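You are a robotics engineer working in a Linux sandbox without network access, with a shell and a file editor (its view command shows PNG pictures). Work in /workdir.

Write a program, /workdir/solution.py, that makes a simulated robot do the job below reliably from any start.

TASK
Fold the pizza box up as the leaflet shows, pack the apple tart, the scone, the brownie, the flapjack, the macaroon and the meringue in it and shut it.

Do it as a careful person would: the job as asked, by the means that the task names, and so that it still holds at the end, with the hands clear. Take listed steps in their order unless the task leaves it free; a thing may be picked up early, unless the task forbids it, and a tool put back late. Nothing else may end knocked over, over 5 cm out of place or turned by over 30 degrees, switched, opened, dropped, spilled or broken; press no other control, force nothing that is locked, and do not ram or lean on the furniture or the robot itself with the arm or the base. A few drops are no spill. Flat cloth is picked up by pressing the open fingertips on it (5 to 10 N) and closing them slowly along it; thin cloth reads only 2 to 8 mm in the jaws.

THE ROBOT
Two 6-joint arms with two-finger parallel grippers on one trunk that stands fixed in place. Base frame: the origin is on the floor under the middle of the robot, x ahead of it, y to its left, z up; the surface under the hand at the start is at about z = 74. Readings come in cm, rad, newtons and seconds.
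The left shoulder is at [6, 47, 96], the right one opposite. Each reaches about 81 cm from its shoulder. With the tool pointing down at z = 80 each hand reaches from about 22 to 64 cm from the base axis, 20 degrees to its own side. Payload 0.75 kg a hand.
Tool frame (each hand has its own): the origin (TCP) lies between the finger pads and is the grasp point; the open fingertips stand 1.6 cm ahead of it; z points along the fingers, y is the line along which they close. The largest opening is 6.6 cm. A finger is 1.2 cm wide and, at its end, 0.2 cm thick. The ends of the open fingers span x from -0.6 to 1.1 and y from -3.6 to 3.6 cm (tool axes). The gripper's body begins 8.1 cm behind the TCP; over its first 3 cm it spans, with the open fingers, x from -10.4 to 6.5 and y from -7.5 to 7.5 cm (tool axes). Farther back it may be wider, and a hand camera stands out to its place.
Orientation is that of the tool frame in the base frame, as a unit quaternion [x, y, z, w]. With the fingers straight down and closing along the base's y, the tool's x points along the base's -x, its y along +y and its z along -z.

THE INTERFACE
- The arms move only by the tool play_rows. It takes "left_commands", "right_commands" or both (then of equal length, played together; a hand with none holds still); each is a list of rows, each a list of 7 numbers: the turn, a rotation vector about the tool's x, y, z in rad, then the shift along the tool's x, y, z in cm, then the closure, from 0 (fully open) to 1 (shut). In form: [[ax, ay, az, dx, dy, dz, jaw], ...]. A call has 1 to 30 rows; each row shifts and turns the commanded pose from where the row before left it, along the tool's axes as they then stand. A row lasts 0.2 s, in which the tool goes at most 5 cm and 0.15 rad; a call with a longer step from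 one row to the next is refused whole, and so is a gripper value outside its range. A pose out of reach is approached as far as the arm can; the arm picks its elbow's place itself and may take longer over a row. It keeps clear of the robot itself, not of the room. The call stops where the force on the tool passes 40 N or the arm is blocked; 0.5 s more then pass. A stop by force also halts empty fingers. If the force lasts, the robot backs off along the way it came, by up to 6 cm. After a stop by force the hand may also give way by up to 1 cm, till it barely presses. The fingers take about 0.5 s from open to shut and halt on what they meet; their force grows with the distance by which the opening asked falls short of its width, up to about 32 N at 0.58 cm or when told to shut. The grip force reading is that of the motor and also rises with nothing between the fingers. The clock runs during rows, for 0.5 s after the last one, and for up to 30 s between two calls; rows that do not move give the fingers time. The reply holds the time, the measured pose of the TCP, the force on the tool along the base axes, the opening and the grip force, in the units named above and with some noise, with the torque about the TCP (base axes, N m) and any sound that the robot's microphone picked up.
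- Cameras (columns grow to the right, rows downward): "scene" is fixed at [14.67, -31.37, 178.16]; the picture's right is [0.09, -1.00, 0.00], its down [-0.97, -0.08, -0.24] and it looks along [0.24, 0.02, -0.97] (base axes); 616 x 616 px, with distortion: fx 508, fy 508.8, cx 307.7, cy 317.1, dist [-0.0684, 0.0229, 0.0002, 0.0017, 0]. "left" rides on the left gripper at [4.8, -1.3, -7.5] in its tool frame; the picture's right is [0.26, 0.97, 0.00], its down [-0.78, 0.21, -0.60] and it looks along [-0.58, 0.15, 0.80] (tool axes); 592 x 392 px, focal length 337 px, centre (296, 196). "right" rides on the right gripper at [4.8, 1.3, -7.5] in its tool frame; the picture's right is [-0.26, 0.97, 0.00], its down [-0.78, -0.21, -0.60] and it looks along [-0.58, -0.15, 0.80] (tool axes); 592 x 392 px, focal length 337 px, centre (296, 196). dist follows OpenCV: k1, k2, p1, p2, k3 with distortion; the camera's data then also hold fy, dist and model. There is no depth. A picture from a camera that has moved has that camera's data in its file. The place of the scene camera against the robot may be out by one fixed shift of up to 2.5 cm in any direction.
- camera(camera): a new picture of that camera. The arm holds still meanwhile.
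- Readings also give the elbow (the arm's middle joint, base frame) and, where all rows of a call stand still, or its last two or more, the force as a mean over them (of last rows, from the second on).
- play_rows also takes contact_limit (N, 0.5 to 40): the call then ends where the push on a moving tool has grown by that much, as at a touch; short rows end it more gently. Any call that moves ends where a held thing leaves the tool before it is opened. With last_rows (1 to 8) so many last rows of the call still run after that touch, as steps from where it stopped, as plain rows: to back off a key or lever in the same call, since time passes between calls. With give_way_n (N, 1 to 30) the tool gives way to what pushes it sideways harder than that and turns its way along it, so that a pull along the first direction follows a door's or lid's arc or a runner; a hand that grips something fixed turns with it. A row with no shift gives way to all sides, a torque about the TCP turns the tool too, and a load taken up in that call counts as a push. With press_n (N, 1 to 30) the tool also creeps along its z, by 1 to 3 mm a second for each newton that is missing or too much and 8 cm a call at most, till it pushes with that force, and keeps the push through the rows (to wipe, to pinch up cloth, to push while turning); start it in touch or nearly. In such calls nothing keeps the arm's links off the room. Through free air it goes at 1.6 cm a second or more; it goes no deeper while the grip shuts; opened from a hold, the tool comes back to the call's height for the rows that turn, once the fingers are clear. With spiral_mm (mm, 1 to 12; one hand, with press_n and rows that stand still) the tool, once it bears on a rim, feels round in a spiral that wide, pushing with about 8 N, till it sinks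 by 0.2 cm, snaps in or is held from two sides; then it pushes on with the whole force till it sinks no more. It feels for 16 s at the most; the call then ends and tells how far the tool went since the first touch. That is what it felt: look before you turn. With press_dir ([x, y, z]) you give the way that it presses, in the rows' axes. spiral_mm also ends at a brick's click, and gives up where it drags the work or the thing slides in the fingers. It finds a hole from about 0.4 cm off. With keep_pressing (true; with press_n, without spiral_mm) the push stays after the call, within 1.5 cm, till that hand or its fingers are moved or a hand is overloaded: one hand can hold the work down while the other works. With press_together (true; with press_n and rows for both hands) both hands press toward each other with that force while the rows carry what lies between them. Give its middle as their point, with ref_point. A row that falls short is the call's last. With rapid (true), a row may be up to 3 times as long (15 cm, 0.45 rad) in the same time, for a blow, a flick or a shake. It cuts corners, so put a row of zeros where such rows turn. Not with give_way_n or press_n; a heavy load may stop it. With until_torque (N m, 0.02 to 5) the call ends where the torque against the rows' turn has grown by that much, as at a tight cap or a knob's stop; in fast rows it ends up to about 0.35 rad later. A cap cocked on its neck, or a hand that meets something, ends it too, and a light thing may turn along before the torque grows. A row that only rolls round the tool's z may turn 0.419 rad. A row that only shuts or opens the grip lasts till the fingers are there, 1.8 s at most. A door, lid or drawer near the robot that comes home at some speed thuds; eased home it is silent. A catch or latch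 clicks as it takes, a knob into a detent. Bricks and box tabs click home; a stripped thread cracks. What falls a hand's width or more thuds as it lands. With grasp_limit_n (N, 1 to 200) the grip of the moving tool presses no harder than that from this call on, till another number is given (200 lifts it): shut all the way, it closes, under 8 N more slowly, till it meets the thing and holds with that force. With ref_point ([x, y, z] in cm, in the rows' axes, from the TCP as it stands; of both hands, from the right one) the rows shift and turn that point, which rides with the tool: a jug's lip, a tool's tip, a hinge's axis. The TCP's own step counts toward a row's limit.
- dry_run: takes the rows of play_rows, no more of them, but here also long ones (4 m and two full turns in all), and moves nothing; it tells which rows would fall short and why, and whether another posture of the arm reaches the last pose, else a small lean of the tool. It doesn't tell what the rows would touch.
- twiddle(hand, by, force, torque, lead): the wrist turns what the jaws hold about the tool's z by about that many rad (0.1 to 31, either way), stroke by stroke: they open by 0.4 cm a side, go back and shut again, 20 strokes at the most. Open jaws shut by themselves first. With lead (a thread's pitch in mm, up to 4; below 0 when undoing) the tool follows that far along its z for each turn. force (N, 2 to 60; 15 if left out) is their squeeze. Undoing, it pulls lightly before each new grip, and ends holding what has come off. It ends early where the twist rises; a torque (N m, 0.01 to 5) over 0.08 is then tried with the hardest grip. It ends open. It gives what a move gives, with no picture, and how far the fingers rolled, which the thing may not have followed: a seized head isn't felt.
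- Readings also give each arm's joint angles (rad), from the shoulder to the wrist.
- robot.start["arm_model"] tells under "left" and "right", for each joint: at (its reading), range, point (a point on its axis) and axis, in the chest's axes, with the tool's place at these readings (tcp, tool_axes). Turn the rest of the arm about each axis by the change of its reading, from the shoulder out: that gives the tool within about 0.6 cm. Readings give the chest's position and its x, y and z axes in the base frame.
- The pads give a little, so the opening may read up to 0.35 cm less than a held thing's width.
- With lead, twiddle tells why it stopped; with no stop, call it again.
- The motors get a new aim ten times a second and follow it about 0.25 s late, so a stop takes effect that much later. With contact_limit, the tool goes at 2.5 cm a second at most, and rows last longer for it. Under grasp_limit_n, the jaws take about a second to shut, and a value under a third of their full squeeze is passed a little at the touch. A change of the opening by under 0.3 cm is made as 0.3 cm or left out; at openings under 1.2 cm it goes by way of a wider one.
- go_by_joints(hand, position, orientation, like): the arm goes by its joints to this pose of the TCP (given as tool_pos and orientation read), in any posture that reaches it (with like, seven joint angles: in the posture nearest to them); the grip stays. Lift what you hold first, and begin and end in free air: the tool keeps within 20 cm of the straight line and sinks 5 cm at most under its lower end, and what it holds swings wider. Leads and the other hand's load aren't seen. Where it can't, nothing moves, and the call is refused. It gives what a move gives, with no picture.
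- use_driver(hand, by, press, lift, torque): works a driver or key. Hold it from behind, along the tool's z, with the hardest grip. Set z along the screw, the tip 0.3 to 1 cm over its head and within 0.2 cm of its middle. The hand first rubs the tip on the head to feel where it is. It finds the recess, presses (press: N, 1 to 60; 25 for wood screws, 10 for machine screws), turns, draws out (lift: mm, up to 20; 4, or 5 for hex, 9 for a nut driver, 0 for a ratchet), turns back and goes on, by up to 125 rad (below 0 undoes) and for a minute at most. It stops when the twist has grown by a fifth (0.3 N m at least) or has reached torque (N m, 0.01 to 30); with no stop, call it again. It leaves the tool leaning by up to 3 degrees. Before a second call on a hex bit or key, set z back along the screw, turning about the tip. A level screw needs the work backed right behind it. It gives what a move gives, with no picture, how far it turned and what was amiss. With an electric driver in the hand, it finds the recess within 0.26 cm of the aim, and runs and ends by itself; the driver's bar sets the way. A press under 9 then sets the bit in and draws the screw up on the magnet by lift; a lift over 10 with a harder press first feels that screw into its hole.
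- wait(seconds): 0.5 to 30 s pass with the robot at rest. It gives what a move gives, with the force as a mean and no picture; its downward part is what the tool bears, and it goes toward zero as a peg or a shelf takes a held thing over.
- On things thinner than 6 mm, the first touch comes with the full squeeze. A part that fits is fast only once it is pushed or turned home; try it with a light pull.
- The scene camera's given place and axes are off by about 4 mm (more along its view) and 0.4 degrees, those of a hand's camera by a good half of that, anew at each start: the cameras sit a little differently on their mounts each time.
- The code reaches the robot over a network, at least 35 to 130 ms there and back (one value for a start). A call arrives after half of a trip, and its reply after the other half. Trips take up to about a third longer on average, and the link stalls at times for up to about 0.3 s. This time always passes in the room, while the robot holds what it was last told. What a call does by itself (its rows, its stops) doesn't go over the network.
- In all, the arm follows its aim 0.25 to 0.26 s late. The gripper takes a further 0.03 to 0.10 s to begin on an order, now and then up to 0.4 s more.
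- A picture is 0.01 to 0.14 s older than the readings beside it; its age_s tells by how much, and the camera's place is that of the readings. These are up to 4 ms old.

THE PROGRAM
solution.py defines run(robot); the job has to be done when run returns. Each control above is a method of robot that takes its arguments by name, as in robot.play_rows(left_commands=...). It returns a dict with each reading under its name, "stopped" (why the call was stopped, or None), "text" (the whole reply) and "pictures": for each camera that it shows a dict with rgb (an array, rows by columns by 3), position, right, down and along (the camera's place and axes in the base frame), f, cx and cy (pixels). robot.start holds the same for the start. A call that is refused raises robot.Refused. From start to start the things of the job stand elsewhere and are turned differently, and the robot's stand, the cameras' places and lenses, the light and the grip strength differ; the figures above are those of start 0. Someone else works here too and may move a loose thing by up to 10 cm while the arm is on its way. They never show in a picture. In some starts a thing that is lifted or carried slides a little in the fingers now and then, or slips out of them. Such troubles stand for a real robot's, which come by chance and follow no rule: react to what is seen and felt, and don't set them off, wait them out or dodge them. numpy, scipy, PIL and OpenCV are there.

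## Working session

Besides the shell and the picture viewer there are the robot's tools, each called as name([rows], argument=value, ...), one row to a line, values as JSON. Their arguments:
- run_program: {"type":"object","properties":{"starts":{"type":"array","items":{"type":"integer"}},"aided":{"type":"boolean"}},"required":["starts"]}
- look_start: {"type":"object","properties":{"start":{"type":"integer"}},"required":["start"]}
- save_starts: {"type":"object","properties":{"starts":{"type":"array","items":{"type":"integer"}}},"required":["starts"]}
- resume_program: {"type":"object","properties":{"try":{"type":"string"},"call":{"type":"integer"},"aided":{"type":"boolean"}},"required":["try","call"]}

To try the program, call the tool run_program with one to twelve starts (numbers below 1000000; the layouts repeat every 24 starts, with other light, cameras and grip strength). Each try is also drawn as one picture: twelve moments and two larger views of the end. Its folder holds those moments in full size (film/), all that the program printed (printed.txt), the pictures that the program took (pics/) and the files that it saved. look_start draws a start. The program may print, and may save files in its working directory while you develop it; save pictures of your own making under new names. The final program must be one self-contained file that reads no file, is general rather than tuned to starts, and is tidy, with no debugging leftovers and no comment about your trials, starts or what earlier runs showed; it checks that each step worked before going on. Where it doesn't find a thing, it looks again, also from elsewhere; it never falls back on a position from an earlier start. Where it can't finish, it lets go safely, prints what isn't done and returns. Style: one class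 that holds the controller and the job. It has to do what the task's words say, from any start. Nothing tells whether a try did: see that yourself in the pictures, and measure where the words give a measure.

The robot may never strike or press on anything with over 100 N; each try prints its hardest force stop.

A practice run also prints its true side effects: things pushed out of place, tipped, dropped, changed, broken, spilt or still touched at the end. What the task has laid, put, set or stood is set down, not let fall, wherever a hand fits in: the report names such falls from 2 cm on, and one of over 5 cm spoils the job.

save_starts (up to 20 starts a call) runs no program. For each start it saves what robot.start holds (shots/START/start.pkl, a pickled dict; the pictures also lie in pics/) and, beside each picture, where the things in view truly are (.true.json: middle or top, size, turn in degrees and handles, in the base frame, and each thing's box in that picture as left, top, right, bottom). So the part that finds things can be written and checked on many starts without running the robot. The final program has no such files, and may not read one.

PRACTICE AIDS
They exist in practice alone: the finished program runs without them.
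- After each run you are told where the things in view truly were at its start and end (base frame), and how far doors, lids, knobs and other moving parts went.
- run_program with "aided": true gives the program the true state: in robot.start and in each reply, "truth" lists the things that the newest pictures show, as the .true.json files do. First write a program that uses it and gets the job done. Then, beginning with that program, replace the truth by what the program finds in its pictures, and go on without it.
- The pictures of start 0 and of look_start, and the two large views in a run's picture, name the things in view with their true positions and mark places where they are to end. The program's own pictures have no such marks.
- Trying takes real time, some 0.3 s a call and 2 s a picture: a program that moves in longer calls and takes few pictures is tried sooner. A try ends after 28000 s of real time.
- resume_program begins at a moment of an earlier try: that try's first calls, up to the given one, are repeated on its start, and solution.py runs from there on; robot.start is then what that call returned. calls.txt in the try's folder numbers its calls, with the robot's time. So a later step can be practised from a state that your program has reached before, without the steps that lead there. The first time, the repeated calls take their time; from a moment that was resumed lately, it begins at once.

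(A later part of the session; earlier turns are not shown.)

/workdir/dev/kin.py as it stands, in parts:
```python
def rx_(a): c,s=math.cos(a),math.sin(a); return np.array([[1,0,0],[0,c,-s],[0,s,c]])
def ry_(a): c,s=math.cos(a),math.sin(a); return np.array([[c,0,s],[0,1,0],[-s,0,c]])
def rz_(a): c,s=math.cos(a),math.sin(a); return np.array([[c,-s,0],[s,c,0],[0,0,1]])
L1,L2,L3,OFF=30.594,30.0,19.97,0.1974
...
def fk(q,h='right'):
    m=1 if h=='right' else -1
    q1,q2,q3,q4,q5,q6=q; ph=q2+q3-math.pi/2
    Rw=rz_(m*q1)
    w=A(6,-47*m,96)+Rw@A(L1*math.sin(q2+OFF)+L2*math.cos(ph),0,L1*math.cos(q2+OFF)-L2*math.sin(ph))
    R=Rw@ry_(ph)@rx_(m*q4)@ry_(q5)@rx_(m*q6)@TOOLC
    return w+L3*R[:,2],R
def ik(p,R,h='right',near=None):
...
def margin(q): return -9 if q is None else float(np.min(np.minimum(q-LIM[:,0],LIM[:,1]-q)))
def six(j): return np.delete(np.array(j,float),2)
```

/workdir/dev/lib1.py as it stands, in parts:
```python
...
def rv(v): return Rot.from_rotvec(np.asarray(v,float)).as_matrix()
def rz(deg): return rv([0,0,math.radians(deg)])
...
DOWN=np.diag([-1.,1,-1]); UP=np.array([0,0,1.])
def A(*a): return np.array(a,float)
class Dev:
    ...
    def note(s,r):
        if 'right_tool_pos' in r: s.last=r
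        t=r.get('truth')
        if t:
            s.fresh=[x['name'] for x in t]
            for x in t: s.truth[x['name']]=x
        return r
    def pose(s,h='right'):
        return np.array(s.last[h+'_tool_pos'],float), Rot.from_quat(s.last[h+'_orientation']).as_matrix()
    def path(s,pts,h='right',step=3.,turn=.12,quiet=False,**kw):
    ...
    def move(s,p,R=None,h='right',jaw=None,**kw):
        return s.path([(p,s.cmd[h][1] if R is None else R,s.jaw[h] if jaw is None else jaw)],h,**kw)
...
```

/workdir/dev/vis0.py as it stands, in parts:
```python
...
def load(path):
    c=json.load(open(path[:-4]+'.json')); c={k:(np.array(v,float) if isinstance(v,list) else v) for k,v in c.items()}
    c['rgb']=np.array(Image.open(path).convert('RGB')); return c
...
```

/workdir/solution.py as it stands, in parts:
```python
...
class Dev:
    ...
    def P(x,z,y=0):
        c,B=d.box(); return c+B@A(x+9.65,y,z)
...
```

View /workdir/tmp/leaf.png

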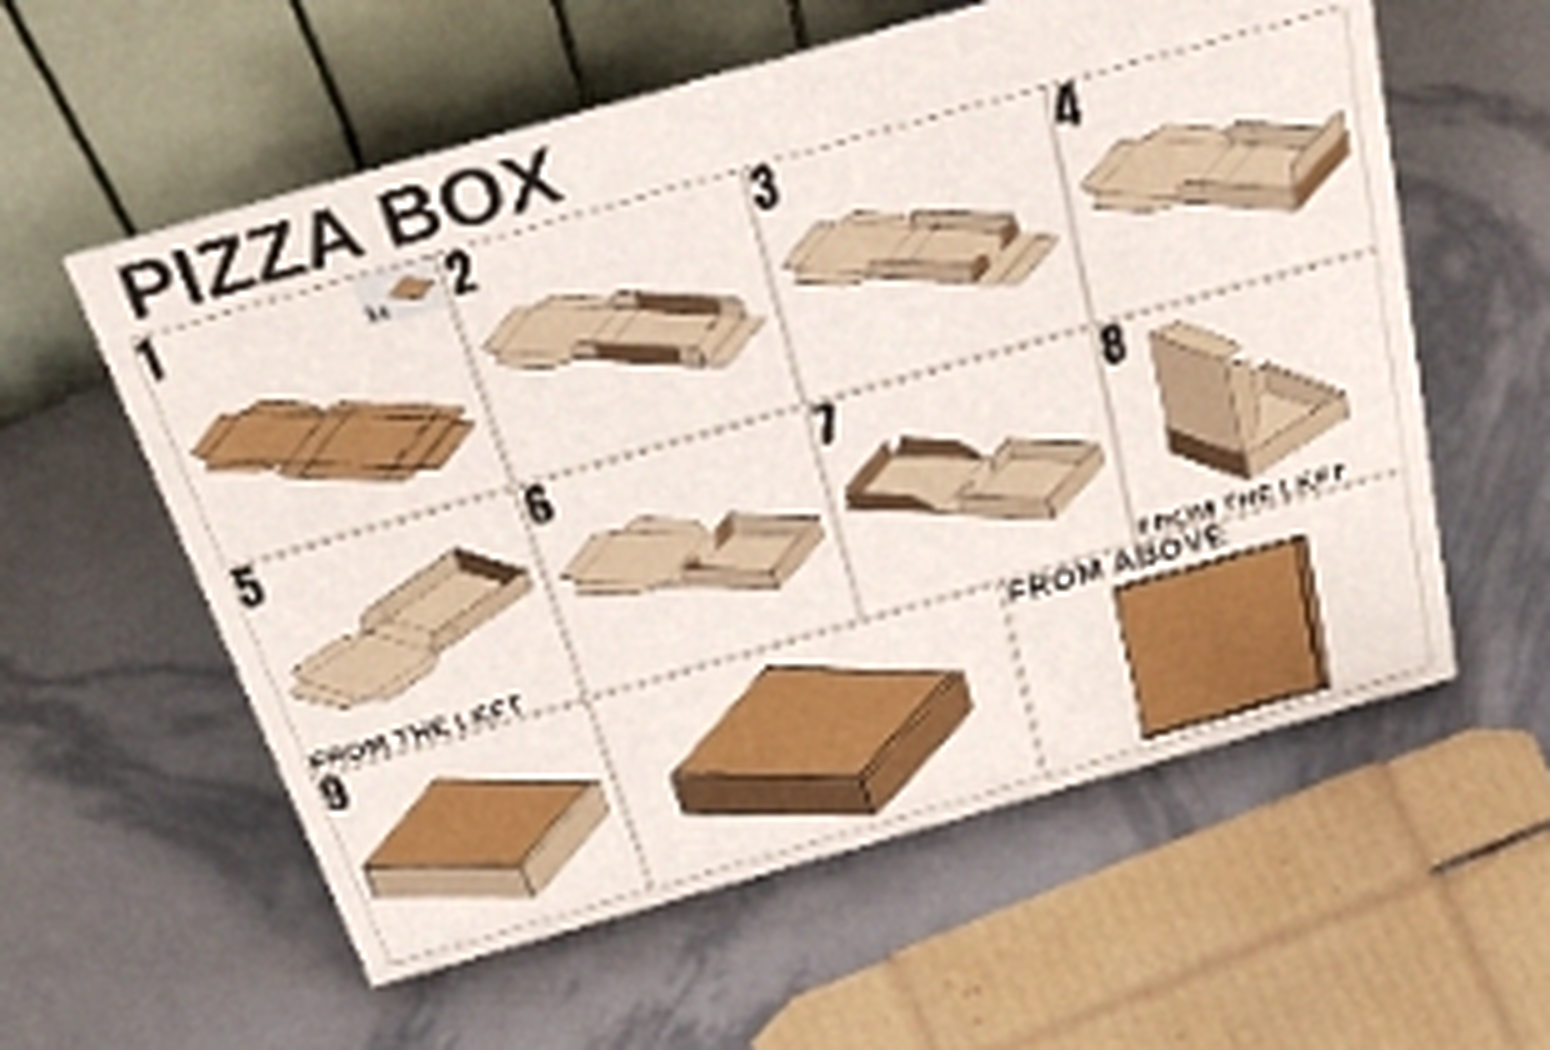

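View /workdir/runs/014_start9/film.png

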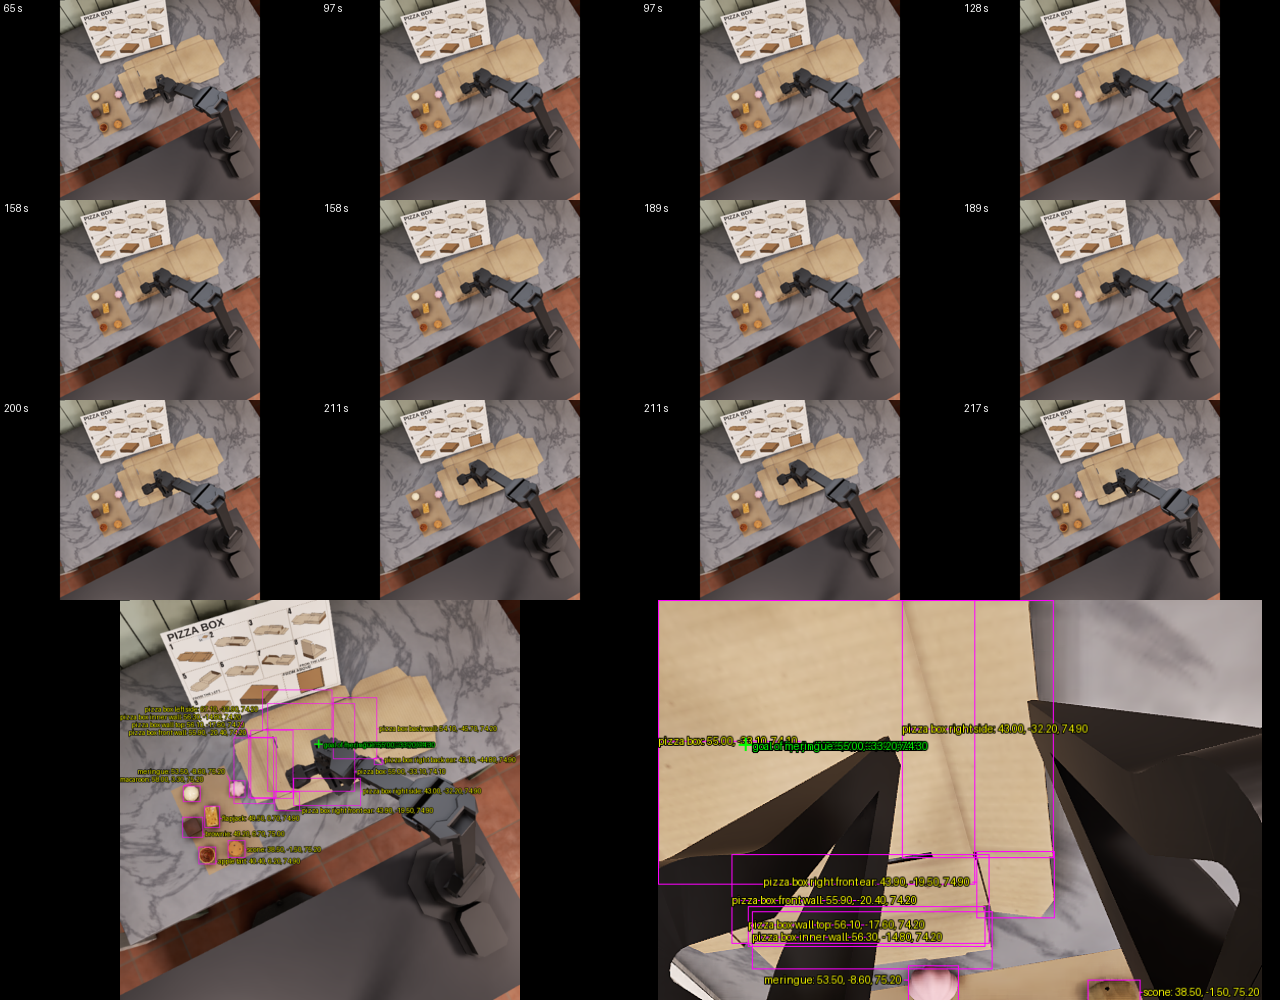

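```bash
cd /workdir; cat dev/lib1.py dev/kin.py > solution.py; cat >> solution.py <<'EOF'
def run(robot):
    d=Dev(robot); rng=np.random.default_rng(1); log=[]
    def rec(tag):
        qm=six(d.last['right_joint angles']); p,R=d.cmd['right']
        qc=ik(p,R,'right',qm); pm,Rm=d.pose(); qi=ik(pm,Rm,'right',qm)
        log.append((tag,qc,qm,qi,d.last['right_wrist_force'],d.last['right_moment'],d.last['time']))
    rec('s')
    for i in range(24):
        while 1:
            p=A(rng.uniform(30,56),rng.uniform(-75,-25),rng.uniform(86,98))
            R=rv(np.r_[rng.uniform(-.5,.5,2),0])@rz(rng.uniform(-100,100))@DOWN
            q=ik(p,R,'right',six(d.last['right_joint angles']))
            if margin(q)>.15 and q[4]>.35 and abs(q[3])<1.5 and q[2]>.5: break
        d.move(p,R,quiet=True); rec('big')
        for k in range(2):
            dq=rng.uniform(-.04,.04,6); q=q+dq
            p,R=fk(q); d.move(p,R,quiet=True); rec('small')
        if i%6==0: d.note(robot.wait(seconds=3)); rec('wait')
    pickle.dump(log,open('log.pkl','wb'))
    print(robot.start['text'][:300]); print(d.last['text'])
EOF
```

```text
(no output)
```

run_program(starts=[9,4,16], aided=true)

```text
start 9: the program ran to its end; ended at 132 s after 76 calls; force stops 0; side effects: none; picture: runs/015_start9/film.png
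truly, at the start (base frame, cm): pizza box middle [51.5, -33.4, 74.1], turned 176.0 degrees; apple tart middle [40.4, 6.2, 74.9], turned -104.0 degrees; pizza box inside top [51.5, -33.5, 74.3], turned 176.0 degrees; scone middle [38.5, -1.5, 75.2], turned -29.0 degrees; brownie middle [49.2, 6.7, 75.0], turned -88.0 degrees; flapjack middle [49.5, 0.7, 74.9], turned -17.0 degrees; macaroon middle [58.0, 3.3, 75.2], turned -73.0 degrees; meringue middle [53.5, -8.6, 75.2], turned -98.0 degrees; folded green t-shirt middle [45.6, 86.1, 77.0], turned -89.0 degrees; folded blue t-shirt middle [46.1, 86.6, 75.0], turned -91.0 degrees; pizza box right front ear middle [40.2, -19.8, 74.1], turned to -0.0 degrees (shut 90.0, open 0.0); pizza box right side middle [39.4, -32.6, 74.1], turned to 0.0 degrees (shut 90.0, open 0.0); pizza box wall top middle [52.6, -17.9, 74.1], turned to -0.0 degrees (shut 90.0, open 0.0); pizza box inner wall middle [52.7, -15.1, 74.1], turned to 0.0 degrees (shut 90.0, open 0.0); pizza box front wall middle [52.4, -20.7, 74.1], turned to -0.0 degrees (shut 90.0, open 0.0); pizza box right back ear middle [38.6, -45.2, 74.1], turned to 0.0 degrees (shut 90.0, open 0.0)
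truly, at the end (base frame, cm): pizza box middle [51.5, -33.4, 74.1], turned 176.0 degrees; apple tart middle [40.4, 6.2, 74.9], turned -104.0 degrees; pizza box inside top [51.5, -33.5, 74.3], turned 176.0 degrees; scone middle [38.5, -1.5, 75.2], turned -29.0 degrees; brownie middle [49.2, 6.7, 75.0], turned -88.0 degrees; flapjack middle [49.5, 0.7, 74.9], turned -17.0 degrees; macaroon middle [58.0, 3.3, 75.2], turned -73.0 degrees; meringue middle [53.5, -8.6, 75.2], turned -98.0 degrees; pizza box lid middle [49.9, -58.1, 74.1], turned to 0.0 degrees (shut 90.0, open 0.0); pizza box back wall middle [50.7, -46.0, 74.1], turned to -0.0 degrees (shut 90.0, open 0.0); pizza box right lid wing middle [38.7, -57.7, 74.1], turned to 0.0 degrees (shut 90.0, open 0.0); pizza box right back ear middle [38.6, -45.2, 74.1], turned to 0.0 degrees (shut 90.0, open 0.0); pizza box left lid wing middle [61.0, -59.2, 74.1], turned to 0.0 degrees (shut 90.0, open 0.0); pizza box lid flap middle [49.1, -69.8, 74.1], turned to 0.0 degrees (shut 90.0, open 0.0); pizza box left back ear middle [62.8, -46.8, 74.1], turned to 0.0 degrees (shut 90.0, open 0.0); pizza box right side middle [39.4, -32.6, 74.1], turned to 0.0 degrees (shut 90.0, open 0.0)
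truly, parts that move: pizza box right front ear turns from 90 (shut) to 0 (open) degrees: -0 at the start, -0 to -0 on the way, -0 at the end; pizza box right side turns from 90 (shut) to 0 (open) degrees: 0 at the start, 0 to 0 on the way, 0 at the end; pizza box wall top turns from 90 (shut) to 0 (open) degrees: -0 at the start, -0 to -0 on the way, -0 at the end; pizza box inner wall turns from 90 (shut) to 0 (open) degrees: 0 at the start, 0 to 0 on the way, 0 at the end; pizza box front wall turns from 90 (shut) to 0 (open) degrees: -0 at the start, -0 to -0 on the way, -0 at the end; pizza box right back ear turns from 90 (shut) to 0 (open) degrees: 0 at the start, 0 to 0 on the way, 0 at the end; pizza box back wall turns from 90 (shut) to 0 (open) degrees: -0 at the start, -0 to -0 on the way, -0 at the end; pizza box left side turns from 90 (shut) to 0 (open) degrees: 0 at the start, 0 to 0 on the way, 0 at the end
time: 0.0
left_tool_pos: [35.8, 67.33, 96.76]
left_orientation: [-0.001, 1.0, -0.007, -0.013]
left_wrist_force: [0.5, 0.4, 0.5]
left_moment: [0.0, -0.03, 0.0]
left_opening: 6.61
left_gripper_force: 0.0
left_joint angles: [-0.597, 0.068, 0.0, 1.799, -0.003, 1.302, -0.595]
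left_elbow: [12.61, 51.49, 1
time: 131.8
left_tool_pos: [35.79, 67.36, 96.79]
left_orientation: [-0.001, 1.0, -0.006, -0.012]
left_wrist_force: [-0.7, 0.9, 0.3]
left_moment: [-0.03, 0.01, 0.01]
left_opening: 6.61
left_gripper_force: 0.1
left_joint angles: [-0.597, 0.066, 0.0, 1.801, -0.005, 1.302, -0.595]
left_elbow: [12.61, 51.49, 125.5]
right_tool_pos: [46.84, -53.93, 89.96]
right_orientation: [-0.03, 0.99, 0.106, 0.084]
right_wrist_force: [0.7, -0.2, 0.6]
right_moment: [-0.01, -0.08, -0.03]
right_opening: 6.61
right_gripper_force: 0.1
right_joint angles: [-0.29, 0.244, 0.0, 1.829, 0.304, 0.997, -0.506]
right_elbow: [18.5, -50.7, 123.71]
right joints allow a turn about the tool's z of: [3.491, -2.443]
chest position: [0.01, -0.01, 95.98]
chest axes: [[1.0, 0.0, 0.0], [0.0, 1.0, 0.0], [0.0, 0.0, 1.0]]

start 4: the program ran to its end; ended at 129 s after 76 calls; force stops 0; side effects: none; picture: runs/015_start4/film.png
truly, at the start (base frame, cm): pizza box middle [44.1, -36.4, 74.1], turned -171.0 degrees; apple tart middle [49.2, -2.2, 74.9], turned -101.0 degrees; pizza box inside top [44.2, -36.6, 74.3], turned -171.0 degrees; scone middle [34.9, -7.3, 75.2], turned -42.0 degrees; brownie middle [47.3, 7.9, 75.0], turned -105.0 degrees; flapjack middle [48.0, -9.4, 74.9], turned -4.0 degrees; macaroon middle [56.3, 8.9, 75.2], turned -53.0 degrees; meringue middle [56.4, -3.6, 75.2], turned -103.0 degrees; pizza box right front ear middle [30.2, -25.7, 74.1], turned to -0.0 degrees (shut 90.0, open 0.0); pizza box wall top middle [41.8, -21.1, 74.1], turned to -0.0 degrees (shut 90.0, open 0.0); pizza box front wall middle [42.2, -23.9, 74.1], turned to -0.0 degrees (shut 90.0, open 0.0); pizza box inner wall middle [41.3, -18.3, 74.1], turned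 to 0.0 degrees (shut 90.0, open 0.0); pizza box right side middle [32.1, -38.3, 74.1], turned to 0.0 degrees (shut 90.0, open 0.0); pizza box left front ear middle [54.2, -22.0, 74.1], turned to -0.0 degrees (shut 90.0, open 0.0); pizza box left side middle [56.2, -34.6, 74.1], turned to 0.0 degrees (shut 90.0, open 0.0); pizza box right back ear middle [34.1, -50.8, 74.1], turned to 0.0 degrees (shut 90.0, open 0.0)
truly, at the end (base frame, cm): pizza box middle [44.1, -36.4, 74.1], turned -171.0 degrees; apple tart middle [49.2, -2.2, 74.9], turned -101.0 degrees; pizza box inside top [44.2, -36.6, 74.3], turned -171.0 degrees; scone middle [34.9, -7.3, 75.2], turned -42.0 degrees; brownie middle [47.3, 7.9, 75.0], turned -105.0 degrees; flapjack middle [48.0, -9.4, 74.9], turned -4.0 degrees; macaroon middle [56.3, 8.9, 75.2], turned -53.0 degrees; meringue middle [56.4, -3.6, 75.2], turned -103.0 degrees; pizza box back wall middle [46.1, -49.0, 74.1], turned to -0.0 degrees (shut 90.0, open 0.0); pizza box lid middle [47.9, -61.0, 74.1], turned to 0.0 degrees (shut 90.0, open 0.0); pizza box right back ear middle [34.1, -50.8, 74.1], turned to 0.0 degrees (shut 90.0, open 0.0); pizza box left back ear middle [58.1, -47.1, 74.1], turned to 0.0 degrees (shut 90.0, open 0.0); pizza box right lid wing middle [36.9, -63.0, 74.1], turned to 0.0 degrees (shut 90.0, open 0.0); pizza box left lid wing middle [59.0, -59.6, 74.1], turned to 0.0 degrees (shut 90.0, open 0.0); pizza box lid flap middle [49.7, -72.5, 74.1], turned to 0.0 degrees (shut 90.0, open 0.0); pizza box right side middle [32.1, -38.3, 74.1], turned to 0.0 degrees (shut 90.0, open 0.0)
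truly, parts that move: pizza box right front ear turns from 90 (shut) to 0 (open) degrees: -0 at the start, -0 to -0 on the way, -0 at the end; pizza box wall top turns from 90 (shut) to 0 (open) degrees: -0 at the start, -0 to -0 on the way, -0 at the end; pizza box front wall turns from 90 (shut) to 0 (open) degrees: -0 at the start, -0 to -0 on the way, -0 at the end; pizza box inner wall turns from 90 (shut) to 0 (open) degrees: 0 at the start, 0 to 0 on the way, 0 at the end; pizza box right side turns from 90 (shut) to 0 (open) degrees: 0 at the start, 0 to 0 on the way, 0 at the end; pizza box left front ear turns from 90 (shut) to 0 (open) degrees: -0 at the start, -0 to -0 on the way, -0 at the end; pizza box left side turns from 90 (shut) to 0 (open) degrees: 0 at the start, 0 to 0 on the way, 0 at the end; pizza box right back ear turns from 90 (shut) to 0 (open) degrees: 0 at the start, 0 to 0 on the way, 0 at the end
time: 0.0
left_tool_pos: [34.46, 7.45, 100.84]
left_orientation: [0.002, 1.0, 0.007, -0.004]
left_wrist_force: [-0.1, 0.4, 0.0]
left_moment: [0.03, -0.01, 0.0]
left_opening: 6.59
left_gripper_force: 0.0
left_joint angles: [0.948, 0.478, 0.0, 1.063, 0.0, 1.618, 0.942]
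left_elbow: [17.09, 31.51, 119.9
time: 128.8
left_tool_pos: [34.41, 7.4, 100.78]
left_orientation: [0.003, 1.0, 0.008, -0.005]
left_wrist_force: [0.1, 0.8, 0.2]
left_moment: [-0.04, 0.0, -0.01]
left_opening: 6.59
left_gripper_force: 0.1
left_joint angles: [0.948, 0.48, 0.0, 1.061, 0.0, 1.62, 0.942]
left_elbow: [17.22, 31.5, 119.89]
right_tool_pos: [46.82, -53.9, 90.19]
right_orientation: [-0.031, 0.991, 0.103, 0.083]
right_wrist_force: [-0.2, -0.1, 1.3]
right_moment: [-0.05, -0.07, 0.01]
right_opening: 6.59
right_gripper_force: 0.0
right_joint angles: [-0.286, 0.239, 0.0, 1.826, 0.295, 1.002, -0.501]
right_elbow: [18.4, -50.6, 123.7]
right joints allow a turn about the tool's z of: [3.491, -2.443]
chest position: [0.01, -0.0, 96.01]
chest axes: [[1.0, 0.0, 0.0], [0.0, 1.0, 0.0], [0.0, 0.0, 1.0]]

start 16: the program ran to its end; ended at 131 s after 76 calls; force stops 0; side effects: none; picture: runs/015_start16/film.png
truly, at the start (base frame, cm): pizza box middle [51.8, -34.3, 74.1], turned 176.0 degrees; apple tart middle [33.5, -2.8, 74.9], turned -94.0 degrees; pizza box inside top [51.8, -34.4, 74.3], turned 176.0 degrees; scone middle [39.8, -0.9, 75.2], turned -86.0 degrees; brownie middle [48.9, 5.7, 75.0], turned -76.0 degrees; flapjack middle [48.2, -2.0, 74.9], turned -3.0 degrees; macaroon middle [59.1, 7.7, 75.2], turned -111.0 degrees; meringue middle [54.9, -8.5, 75.2], turned -60.0 degrees; pizza box right front ear middle [40.7, -20.6, 74.1], turned to -0.0 degrees (shut 90.0, open 0.0); pizza box right side middle [39.7, -33.4, 74.1], turned to 0.0 degrees (shut 90.0, open 0.0); pizza box wall top middle [53.0, -18.8, 74.1], turned to -0.0 degrees (shut 90.0, open 0.0); pizza box inner wall middle [53.2, -16.0, 74.1], turned to 0.0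 degrees (shut 90.0, open 0.0); pizza box front wall middle [52.8, -21.6, 74.1], turned to -0.0 degrees (shut 90.0, open 0.0); pizza box right back ear middle [38.8, -45.9, 74.1], turned to 0.0 degrees (shut 90.0, open 0.0)
truly, at the end (base frame, cm): pizza box middle [51.8, -34.3, 74.1], turned 176.0 degrees; apple tart middle [33.5, -2.8, 74.9], turned -94.0 degrees; scone middle [39.8, -0.9, 75.2], turned -86.0 degrees; brownie middle [48.9, 5.7, 75.0], turned -76.0 degrees; flapjack middle [48.2, -2.0, 74.9], turned -3.0 degrees; macaroon middle [59.1, 7.7, 75.2], turned -111.0 degrees; meringue middle [54.9, -8.5, 75.2], turned -60.0 degrees; pizza box lid middle [50.0, -59.0, 74.1], turned to 0.0 degrees (shut 90.0, open 0.0); pizza box back wall middle [50.9, -46.9, 74.1], turned to -0.0 degrees (shut 90.0, open 0.0); pizza box right lid wing middle [38.8, -58.5, 74.1], turned to 0.0 degrees (shut 90.0, open 0.0); pizza box right back ear middle [38.8, -45.9, 74.1], turned to 0.0 degrees (shut 90.0, open 0.0); pizza box left lid wing middle [61.1, -60.2, 74.1], turned to 0.0 degrees (shut 90.0, open 0.0); pizza box lid flap middle [49.1, -70.7, 74.1], turned to 0.0 degrees (shut 90.0, open 0.0); pizza box left back ear middle [63.0, -47.8, 74.1], turned to 0.0 degrees (shut 90.0, open 0.0); pizza box right side middle [39.7, -33.4, 74.1], turned to 0.0 degrees (shut 90.0, open 0.0); pizza box left side middle [64.0, -35.2, 74.1], turned to 0.0 degrees (shut 90.0, open 0.0)
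truly, parts that move: pizza box right front ear turns from 90 (shut) to 0 (open) degrees: -0 at the start, -0 to -0 on the way, -0 at the end; pizza box right side turns from 90 (shut) to 0 (open) degrees: 0 at the start, 0 to 0 on the way, 0 at the end; pizza box wall top turns from 90 (shut) to 0 (open) degrees: -0 at the start, -0 to -0 on the way, -0 at the end; pizza box inner wall turns from 90 (shut) to 0 (open) degrees: 0 at the start, 0 to 0 on the way, 0 at the end; pizza box front wall turns from 90 (shut) to 0 (open) degrees: -0 at the start, -0 to -0 on the way, -0 at the end; pizza box right back ear turns from 90 (shut) to 0 (open) degrees: 0 at the start, 0 to 0 on the way, 0 at the end; pizza box back wall turns from 90 (shut) to 0 (open) degrees: -0 at the start, -0 to -0 on the way, -0 at the end; pizza box left side turns from 90 (shut) to 0 (open) degrees: 0 at the start, 0 to 0 on the way, 0 at the end
time: 0.0
left_tool_pos: [28.39, 5.28, 106.54]
left_orientation: [0.003, 1.0, 0.008, -0.004]
left_wrist_force: [0.6, 0.2, -0.7]
left_moment: [-0.01, 0.03, -0.03]
left_opening: 6.6
left_gripper_force: 0.0
left_joint angles: [1.079, 0.447, 0.0, 0.922, 0.0, 1.791, 1.073]
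left_elbow: [14.69, 30.9, 120.4
time: 131.2
left_tool_pos: [28.37, 5.26, 106.52]
left_orientation: [0.003, 1.0, 0.008, -0.004]
left_wrist_force: [0.3, 0.4, -0.2]
left_moment: [0.02, 0.02, -0.01]
left_opening: 6.6
left_gripper_force: 0.1
left_joint angles: [1.079, 0.447, 0.0, 0.922, 0.002, 1.792, 1.073]
left_elbow: [14.72, 30.81, 120.5]
right_tool_pos: [46.82, -53.65, 90.01]
right_orientation: [-0.03, 0.99, 0.108, 0.081]
right_wrist_force: [0.4, -0.1, 1.1]
right_moment: [-0.05, -0.06, -0.04]
right_opening: 6.6
right_gripper_force: 0.1
right_joint angles: [-0.284, 0.244, 0.0, 1.827, 0.304, 1.004, -0.503]
right_elbow: [18.51, -50.69, 123.72]
right joints allow a turn about the tool's z of: [3.491, -2.443]
chest position: [0.01, 0.0, 96.0]
chest axes: [[1.0, 0.0, 0.0], [0.0, 1.0, 0.0], [0.0, 0.0, 1.0]]
```

```bash
cd /workdir; cat > tmp/t.py <<'EOF'
import pickle,numpy as np
np.set_printoptions(precision=1,suppress=True,linewidth=200)
for s in (9,4,16):
    L=pickle.load(open(f'runs/015_start{s}/log.pkl','rb'))
    qc=np.array([l[1] for l in L]); qm=np.array([l[2] for l in L]); qi=np.array([l[3] for l in L])
    print('ik-meas',np.abs(qi-qm).max(0)*1e3)
    e=(qi-qc)*1e3; dq=np.vstack([np.zeros(6),np.diff(qi,axis=0)])*1e3; dc=np.vstack([np.zeros(6),np.diff(qc,axis=0)])*1e3
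    if s==9:
        for i in range(1,22): print(L[i][0],'dc',dc[i],'dq',dq[i],'e',e[i])
    for j in range(6):
        for tag in ('big','small'):
            m=np.array([l[0]==tag for l in L])&(np.abs(dq[:,j])>6)
            X=np.c_[np.ones(m.sum()),np.sign(dq[m,j])]; c=np.linalg.lstsq(X,e[m,j],rcond=None)[0]
            print(s,j,tag,m.sum(),'bias,lag',c,'res',np.round((e[m,j]-X@c).std(),1),end=' | ')
        print()
EOF
python3 tmp/t.py
```

```text
ik-meas [1.8 3.2 4.5 3.5 4.3 3.7]
big dc [-568.1   61.4  613.5  617.6 -924.1 -744.6] dq [-559.4   50.9  603.1  615.2 -915.5 -728.8] e [  8.7 -10.5 -10.4  -2.5   8.6  15.8]
small dc [ 26.2  -7.3   4.  -37.8  20.3   3.1] dq [ 20.9   1.    4.  -24.6  12.   -9.3] e [  3.3  -2.2 -10.3  10.7   0.3   3.4]
small dc [-13.6  23.1 -15.7  -3.7 -29.3  -7.8] dq [-11.3  19.9   0.   -1.2 -20.3 -12.8] e [ 5.7 -5.4  5.5 13.2  9.3 -1.6]
wait dc [0. 0. 0. 0. 0. 0.] dq [ 0.   1.3 -3.4 -1.6 -0.1  1.6] e [ 5.7 -4.1  2.  11.6  9.1 -0.1]
big dc [ -674.3  -310.3    39.5  -803.9   433.  -2053.3] dq [ -674.3  -299.6    45.9  -792.4   421.6 -2045.5] e [ 5.7  6.6  8.4 23.1 -2.3  7.7]
small dc [ 36.9  18.    3.3 -17.8 -27.1  37.6] dq [ 27.1   5.4  -1.1 -16.1 -23.7  17.1] e [ -4.2  -6.    4.   24.9   1.1 -12.8]
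small dc [  1.3 -30.7   9.9  22.1   9.   33.4] dq [  0.7 -15.7  11.6  16.6  -0.9  32.7] e [ -4.8   9.    5.7  19.4  -8.8 -13.5]
big dc [ 552.7   29.6  161.6 -184.8  187.3 1052.9] dq [ 549.3    7.1  157.6 -193.9  180.9 1054.6] e [ -8.2 -13.5   1.8  10.3 -15.2 -11.8]
small dc [  7.4 -19.2  27.2   0.8   0.9  20.2] dq [ 6.6 -4.3 28.   1.9  6.7 22.7] e [-9.1  1.4  2.7 11.4 -9.3 -9.3]
small dc [-28.2  25.6  14.7  23.  -24.7  24.2] dq [-19.8  14.7   8.1  23.4 -18.1  22.8] e [ -0.7  -9.4  -3.9  11.8  -2.7 -10.7]
big dc [-927.5  509.9 -925.3  415.4  630.2  152.1] dq [-933.2  516.8 -895.3  414.4  624.2  147.3] e [ -6.4  -2.6  26.1  10.8  -8.8 -15.6]
small dc [-18.1 -39.4  11.7  17.6  26.8 -17.4] dq [-16.2  -8.8  -5.5  17.5  26.9  -8.3] e [-4.5 28.1  9.  10.8 -8.7 -6.4]
small dc [-22.8  11.1  24.4  37.1 -28.   -1.4] dq [-20.6  -0.5  22.9  40.8 -24.4  -0.8] e [-2.3 16.4  7.4 14.5 -5.1 -5.8]
big dc [ 790.7  166.1 -164.1 -549.7 -316.5 -728.5] dq [ 792.6  144.4 -159.3 -542.1 -304.2 -721.8] e [-0.4 -5.3 12.2 22.1  7.2  0.8]
small dc [ 26.1  30.8  12.8 -20.4  21.5 -23.1] dq [ 25.3  28.    1.9 -23.6   3.6 -17.3] e [ -1.3  -8.1   1.3  18.9 -10.7   6.6]
small dc [ 26.5 -35.   26.  -26.8 -10.  -14.7] dq [ 25.7 -10.8  32.8 -21.9  -7.1 -16.3] e [-2.1 16.1  8.  23.8 -7.8  5. ]
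big dc [-349.8 -329.6  606.7 -116.6 -807.9 1825.7] dq [-348.5 -325.5  590.4 -100.7 -794.1 1796.6] e [ -0.8  20.1  -8.3  39.7   6.1 -24.1]
small dc [-31.5  10.7  -9.6  18.   12.3  -5.5] dq [-32.6  -0.6   1.2   6.9   2.   -2.3] e [ -1.9   8.9   2.4  28.5  -4.3 -20.8]
small dc [ 29.4  10.6  24.8 -12.7   3.5 -24.3] dq [ 28.1   0.1  17.4  -8.6   3.8 -18.1] e [ -3.2  -1.7  -5.   32.6  -3.9 -14.7]
big dc [   87.7   202.8  -335.3   116.6    92.9 -1202.6] dq [   88.4   202.2  -310.7   105.     86.8 -1192.2] e [ -2.5  -2.2  19.5  21.  -10.1  -4.3]
small dc [ 15.8 -29.7  -9.9  -6.3  13.2  -3.5] dq [ 15.9  -5.4  -3.6 -10.9   7.5   1.5] e [ -2.5  22.1  25.8  16.4 -15.8   0.7]
9 0 big 22 bias,lag [-4.1 -1.7] res 5.4 | 9 0 small 42 bias,lag [-4.9 -0.5] res 4.8 | 
9 1 big 24 bias,lag [ 4.9 -7.6] res 8.5 | 9 1 small 24 bias,lag [  5.5 -11.8] res 7.6 | 
9 2 big 24 bias,lag [ 5.4 -7.2] res 7.6 | 9 2 small 33 bias,lag [ 6.8 -8.1] res 4.9 | 
9 3 big 24 bias,lag [21.5 -4.1] res 8.6 | 9 3 small 40 bias,lag [21.8 -2.3] res 6.7 | 
9 4 big 23 bias,lag [ 1.5 -5.2] res 6.5 | 9 4 small 34 bias,lag [ 0.9 -3.5] res 6.4 | 
9 5 big 24 bias,lag [-11.2  -7.8] res 8.7 | 9 5 small 39 bias,lag [-12.8  -3.8] res 9.8 | 
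ik-meas [1.7 3.1 4.2 3.3 4.1 4.9]
4 0 big 22 bias,lag [-2.7 -0.8] res 3.9 | 4 0 small 44 bias,lag [-3.6 -0.1] res 4.3 | 
4 1 big 23 bias,lag [ 5.7 -7.9] res 7.9 | 4 1 small 20 bias,lag [  4.6 -11.8] res 5.9 | 
4 2 big 23 bias,lag [ 2.6 -7.2] res 7.1 | 4 2 small 33 bias,lag [ 4.1 -8.7] res 4.5 | 
4 3 big 24 bias,lag [15.6 -5.6] res 8.5 | 4 3 small 37 bias,lag [16.5 -2.3] res 6.8 | 
4 4 big 24 bias,lag [ 2.7 -4.1] res 5.7 | 4 4 small 33 bias,lag [ 2.6 -2.8] res 5.4 | 
4 5 big 24 bias,lag [-7.8 -4.6] res 7.8 | 4 5 small 39 bias,lag [-10.1  -1.5] res 7.5 | 
ik-meas [2.2 3.5 3.9 3.9 3.6 5.3]
16 0 big 22 bias,lag [-5.1 -1.1] res 4.5 | 16 0 small 44 bias,lag [-4.4 -1.2] res 4.1 | 
16 1 big 23 bias,lag [ 6.9 -7.6] res 8.4 | 16 1 small 22 bias,lag [  6.1 -12.9] res 7.4 | 
16 2 big 23 bias,lag [ 5.3 -5.1] res 7.6 | 16 2 small 34 bias,lag [ 6.5 -6.7] res 5.0 | 
16 3 big 24 bias,lag [21.2 -5.4] res 7.7 | 16 3 small 38 bias,lag [20.9 -1.9] res 5.8 | 
16 4 big 23 bias,lag [ 2.1 -3.9] res 6.9 | 16 4 small 35 bias,lag [ 2.  -3.7] res 5.6 | 
16 5 big 24 bias,lag [-11.3  -5.9] res 6.7 | 16 5 small 43 bias,lag [-12.2  -3. ] res 7.1 | 
```

```bash
cd /workdir; cat dev/lib1.py dev/kin.py > tmp/L.py; cat > tmp/t.py <<'EOF'
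import sys; sys.path.insert(0,'tmp')
from L import *
from scipy.optimize import least_squares
np.set_printoptions(precision=1,suppress=True,linewidth=200)
for s in (9,4,16):
    L=pickle.load(open(f'runs/015_start{s}/log.pkl','rb'))
    qc=np.array([l[1] for l in L]); qi=np.array([l[3] for l in L])
    p0,R0=fk(qc[0])
    def cmds(x):
        E=rv(x[:3]/1e3); return np.array([ik(p0+x[3:6]/10+E@(fk(q)[0]-p0),E@fk(q)[1],'right',q) for q in qc])
    def sim(x):
        c=cmds(x); f=np.abs(x[6:12])/1e3; q=qi[0].copy(); out=[]
        for k in range(len(c)):
            q=np.clip(qi[max(k-1,0)],c[k]-f,c[k]+f); out.append(q-qi[k])
        return np.array(out)*1e3
    m=np.array([l[0]!='big' for l in L])
    r=least_squares(lambda x:sim(x)[m].ravel(),np.r_[np.zeros(6),np.full(6,8.)],loss='soft_l1',f_scale=2,diff_step=None)
    print(s,r.x,'res',sim(r.x)[m].std(0),'big',sim(r.x)[~m].std(0), 'start R',np.degrees(Rot.from_matrix(R0@DOWN.T).as_rotvec())*17.45)
    if s==9:
        e=sim(r.x); c=cmds(r.x)
        for k in range(0,40): print(L[k][0],(qi[k]-c[k])*1e3,e[k],qi[k])
EOF
python3 tmp/t.py
```

```text
9 [ 18.6 -12.2  -1.7  -2.   -0.2   9.2   2.1  28.2   8.5   4.3   4.4   6.4] res [4.  8.5 4.3 4.3 4.  5.9] big [ 4.7 19.9  7.7  6.8  6.1  7.6] start R [-10.   8.   6.]
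s [-2.4 20.   4.2 -2.4 -2.1 -4.1] [0.3 0.  0.  0.  0.  0. ] [ 0.9  0.1  1.4 -0.   1.6  0.9]
big [  7.7   9.7 -12.9 -21.5   4.5  24. ] [ -5.7 -37.9   4.4  17.3  -0.1 -17.6] [0.3 0.2 2.  0.6 0.7 0.1]
small [  2.3  18.2 -12.6  -7.5  -3.4  11. ] [-4.3 -1.   4.1 11.8 -1.  -4.6] [0.3 0.2 2.  0.6 0.7 0.1]
small [ 4.6 14.9  3.  -5.9  5.6  6.7] [ -2.5 -19.9  -0.    1.6  -1.1  -0.2] [0.3 0.2 2.  0.6 0.7 0.1]
wait [ 4.6 16.1 -0.4 -7.5  5.4  8.3] [-2.6 -1.3  3.4  3.2 -1.  -1.8] [0.3 0.2 2.  0.6 0.7 0.1]
big [16.1 18.4  2.3 -2.   0.6 26.3] [-14.1   9.8 -10.7   6.3  -5.  -19.8] [-0.3 -0.1  2.1 -0.2  1.1 -1.9]
small [ 5.4  6.5 -2.  -0.3  4.2  5.3] [ -7.5  -5.4   1.1   4.6   0.2 -11.7] [-0.3 -0.1  2.1 -0.2  1.1 -1.9]
small [ 5.5 21.6 -0.1 -5.9 -6.2  4.9] [ -3.4   6.6  -8.3   1.6   1.7 -11.3] [-0.3 -0.1  2.1 -0.2  1.1 -1.9]
big [ -7.1   6.4  -0.7  -5.2 -13.1  -3.6] [ 5.  -7.1 -7.8  9.4  8.7 -2.8] [ 0.2 -0.1  2.2 -0.4  1.2 -0.8]
small [-8.1 21.4  0.3 -3.9 -7.4 -1.2] [ 6.   4.3 -8.8 -0.4  3.  -5.2] [ 0.2 -0.1  2.3 -0.4  1.2 -0.8]
small [ 0.  10.4 -6.6 -4.1 -0.7 -2. ] [  2.1 -14.7  -1.9  -0.2   5.1  -4.5] [ 0.2 -0.1  2.3 -0.4  1.2 -0.8]
big [ 2.4  3.  13.8 -5.4 -5.4 -3. ] [ -0.3 -31.3  -5.4   1.1   1.   -3.5] [-0.7  0.4  1.4  0.   1.8 -0.6]
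small [ 5.1 33.3 -3.  -5.1 -5.8  6.7] [-3.1 -5.1  5.5  0.8  1.4 -0.2] [-0.7  0.4  1.4  0.1  1.9 -0.6]
small [ 6.8 21.1 -4.6 -1.2 -2.7  7.5] [-4.8  0.5 -3.9 -3.   7.1 -1.1] [-0.7  0.4  1.4  0.1  1.9 -0.6]
big [ 2.7 12.9  4.4  4.8 11.8  4.8] [ -4.7 -41.2   4.   -0.5  -7.4   1.7] [ 0.   0.6  1.2 -0.4  1.5 -1.4]
small [ 0.9 10.4 -6.2  2.  -6.1 10.3] [ -3.  -28.   -1.9   2.2   1.6  -3.8] [ 0.1  0.6  1.2 -0.5  1.6 -1.4]
small [ 0.3 34.8  1.1  7.2 -3.4  8.7] [-2.4 -6.6 -9.6 -3.   7.1 -2.2] [ 0.1  0.6  1.3 -0.5  1.5 -1.4]
big [  3.5  33.2 -15.6  12.2  14.8  -9.2] [ -1.4  -4.9   7.2  -7.9 -10.4   2.8] [-0.3  0.3  1.9 -0.6  0.8  0.4]
small [ 2.5 21.4 -5.2  0.9  4.5 -5.8] [-0.4  0.6 -1.2 -5.2 -2.   2.3] [-0.3  0.3  1.9 -0.6  0.8  0.4]
small [  0.4  11.3 -12.4   5.6   4.9  -0.1] [-2.5 -0.1  4.  -1.3 -3.8  6.5] [-0.3  0.3  1.9 -0.6  0.8  0.4]
big [ 0.4 12.5 11.3 -3.5 -3.1  5.8] [ -2.5 -40.7  -2.8  -0.8  -1.3   0.6] [-0.2  0.5  1.6 -0.5  0.8 -0.8]
small [ 1.1 37.1 17.8 -7.8 -9.1 10.6] [-3.1 -8.9 -9.3 10.9  4.6 -4.1] [-0.2  0.5  1.6 -0.5  0.9 -0.8]
small [-3.6 10.2  3.9 -4.3 -9.3 11.1] [ 1.5 -0.3 -4.3  7.4  4.9 -4.7] [-0.2  0.5  1.6 -0.5  0.8 -0.8]
wait [ -3.1  12.2   6.8  -6.3 -12.1  10.7] [ 1.  -1.9 -2.9  2.1  7.7 -4.2] [-0.2  0.5  1.6 -0.5  0.8 -0.8]
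big [  6.2  34.5 -14.7  -6.1  -3.1   5.3] [ -4.1  -6.3   6.2   1.8   7.5 -11.8] [-0.6 -0.1  2.3 -0.1  0.7 -0.8]
small [ -2.8  15.7 -16.9  -2.5  -1.1  -4.8] [ 0.8 -2.5  8.4 -1.8 -3.3 -1.6] [-0.5 -0.1  2.3 -0.   0.7 -0.8]
small [ 0.  16.5  6.9 -6.1  3.2 14.5] [-2.1 -0.5  1.6  3.3  1.2 -8.1] [-0.5 -0.1  2.3 -0.   0.7 -0.8]
big [  0.2   9.5   7.7 -12.4   1.3  -1.5] [ -2.3 -37.7   0.7   8.1  -5.8  -5. ] [0.2 0.2 1.9 0.3 1.  1.2]
small [ -1.9  21.4   5.7 -11.2   7.    2.1] [-0.1 -3.7  2.8  6.9 -2.6 -8.5] [0.2 0.2 1.9 0.3 1.  1.2]
small [-2.  29.4  4.8 -7.8  7.3 -5.2] [ 4.  -1.2  3.6  3.5 -2.9 -1.2] [0.2 0.2 1.9 0.4 1.  1.3]
big [-3.6 32.9 -6.3 -0.4  1.3 13.3] [  1.5 -17.   14.8   4.6  -5.7  -6.8] [ 0.3  0.2  1.8 -0.2  1.1 -1.2]
small [-1.   9.5 -9.5  1.4 -1.4  4.8] [  3.1 -15.8   1.    2.9  -3.    1.6] [ 0.2  0.2  1.8 -0.2  1.1 -1.2]
small [ 3.   9.1 15.5 -3.  -6.   8.9] [-0.9 -0.1 -7.   4.9  1.5 -2.5] [ 0.2  0.2  1.8 -0.2  1.2 -1.2]
big [  5.3  26.   -5.2 -10.7   2.2   7.6] [ -3.2 -34.3  -3.3   6.4   2.3 -14. ] [-0.4  0.3  2.   0.9  0.8 -0.3]
small [  5.8  30.3  -9.1  -7.3 -12.4   7.7] [ -7.9  -2.1   0.7   3.    8.  -11.4] [-0.3  0.3  2.   0.9  0.8 -0.3]
small [ 1.9 12.9  1.  -3.   2.7  7.2] [ 0.1 -3.7  7.4 -0.6 -4.6 -0.7] [-0.3  0.3  2.   0.9  0.8 -0.3]
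big [-1.5 26.4 -8.4 10.6 -2.5  4.2] [ 3.5  1.8 16.9 -6.3 -1.9  2.2] [-0.4  0.1  1.9 -0.2  1.3 -0.7]
small [-1.4  7.4 -6.5  7.  -5.6  7.2] [-0.6  0.8 -2.  -2.7  1.2 -0.8] [-0.4  0.1  1.9 -0.2  1.4 -0.7]
small [ 8.3  7.  -5.  -2.7 -3.9  6.8] [ -6.2 -35.2  -3.5  -1.6  -0.5  -8.4] [-0.4  0.2  1.9 -0.2  1.4 -0.7]
big [ 1.9 19.9 -2.4 -5.  -8.   5.8] [ 0.1  8.3 -6.1  0.7 12.4  0.6] [-0.8 -0.2  2.2  0.4  0.9 -2.6]
4 [ 14.5 -11.8  -2.   -1.2   0.4   7.6  -1.1  29.3   8.1  -3.8   3.3  -2.8] res [3.1 8.  3.4 4.3 3.6 5.4] big [ 3.6 19.6  6.2  6.3  5.5  6.9] start R [-8.  8.  4.]
16 [18.4 -6.7 -2.2 -1.1 -0.6  7.2 -1.8 24.5  7.   3.5  4.   2.8] res [2.6 8.2 4.5 3.8 4.  4.9] big [ 3.6 16.   7.   6.8  5.4  6.4] start R [-12.   8.   4.]
```

```bash
cd /workdir; cat > tmp/t.py <<'EOF'
import sys; sys.path.insert(0,'tmp')
from L import *
from scipy.optimize import least_squares
np.set_printoptions(precision=1,suppress=True,linewidth=200)
def axes(q):
    q1,q2,q3,q4,q5,q6=q; ph=q2+q3-math.pi/2; Rw=rz_(q1); s=A(6,-47,96)
    e=s+Rw@A(L1*math.sin(q2+OFF),0,L1*math.cos(q2+OFF)); w=e+Rw@A(L2*math.cos(ph),0,-L2*math.sin(ph))
    F=Rw@ry_(ph); G=F@rx_(q4); H=G@ry_(q5)
    return [(s,UP),(s,Rw[:,1]),(e,Rw[:,1]),(w,F[:,0]),(w,G[:,1]),(w,H[:,0])]
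def grav(q,c):
    p,R=fk(q); m=p+R@c
    return np.array([np.cross(m-o,-UP)@a for o,a in axes(q)])
for s in (9,4,16):
    L=pickle.load(open(f'runs/015_start{s}/log.pkl','rb'))
    qc=np.array([l[1] for l in L]); qi=np.array([l[3] for l in L])
    p0,R0=fk(qc[0]); PC=[fk(q) for q in qc]
    G=np.array([grav(q,A(2,0,-10)) for q in qi])
    def cmds(x):
        E=rv(x[:3]/1e3); return np.array([ik(p0+x[3:6]/10+E@(P[0]-p0),E@P[1],'right',q) for P,q in zip(PC,qc)])+G*x[12:18]/1e4
    def sim(x):
        c=cmds(x); f=np.abs(x[6:12])/1e3; out=[]
        for k in range(len(c)):
            q=np.clip(qi[max(k-1,0)],c[k]-f,c[k]+f); out.append(q-qi[k])
        return np.array(out)*1e3
    m=np.array([l[0]!='big' for l in L])
    r=least_squares(lambda x:np.r_[sim(x)[m].ravel(),x[12:]*.01],np.r_[18,-12,0,0,0,8,2,11,8,4,4,4,0,5,1,1,1,1.],loss='soft_l1',f_scale=2)
    print(s,'E',r.x[:6],'f',r.x[6:12],'g',r.x[12:],'res',sim(r.x)[m].std(0),'big',sim(r.x)[~m].std(0), 'start cmd R',Rot.from_matrix(rv(r.x[:3]/1e3)@R0@DOWN.T).as_rotvec()*1e3)
    print(G.mean(0),G.std(0))
EOF
python3 tmp/t.py
```

```text
9 E [ 17.7 -14.3  -1.3  -1.6  -0.4   9.3] f [ 2.  11.1  8.6  3.9  4.4  6.3] g [-0.   5.   1.5  4.9  1.5 -0.7] res [3.9 3.8 4.3 4.1 4.1 5.8] big [4.6 7.2 7.6 6.4 6.  7.5] start cmd R [ 7.7 -6.4  4.7]
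[ 0.  35.5 25.8  0.1 -0.9 -0.1] [0.  7.4 2.5 3.3 2.4 0.6]
4 E [ 13.7 -14.8  -1.5  -0.2   0.2   8.2] f [ 0.8 13.1  8.2  3.5  2.9  2.6] g [ 0.   4.7  2.3  2.6  5.1 -8. ] res [3.1 3.3 3.2 4.1 3.4 5.4] big [3.5 8.4 6.4 6.  5.  6.9] start cmd R [ 5.6 -6.8  2.5]
[ 0.  35.5 25.8  0.2 -0.9 -0.1] [0.  7.4 2.5 3.3 2.4 0.6]
16 E [ 17.6 -10.3  -1.7  -0.3  -0.8   7.7] f [ 1.6 12.1  6.7  3.6  3.8  3.1] g [ 0.   3.9  2.5 -0.5  0.  -2. ] res [2.7 3.8 4.1 3.7 3.9 4.8] big [3.5 8.  6.9 6.2 5.2 6.1] start cmd R [ 5.6 -2.3  2.3]
[ 0.  35.4 25.8  0.1 -1.  -0.1] [0.  7.4 2.5 3.3 2.4 0.6]
```

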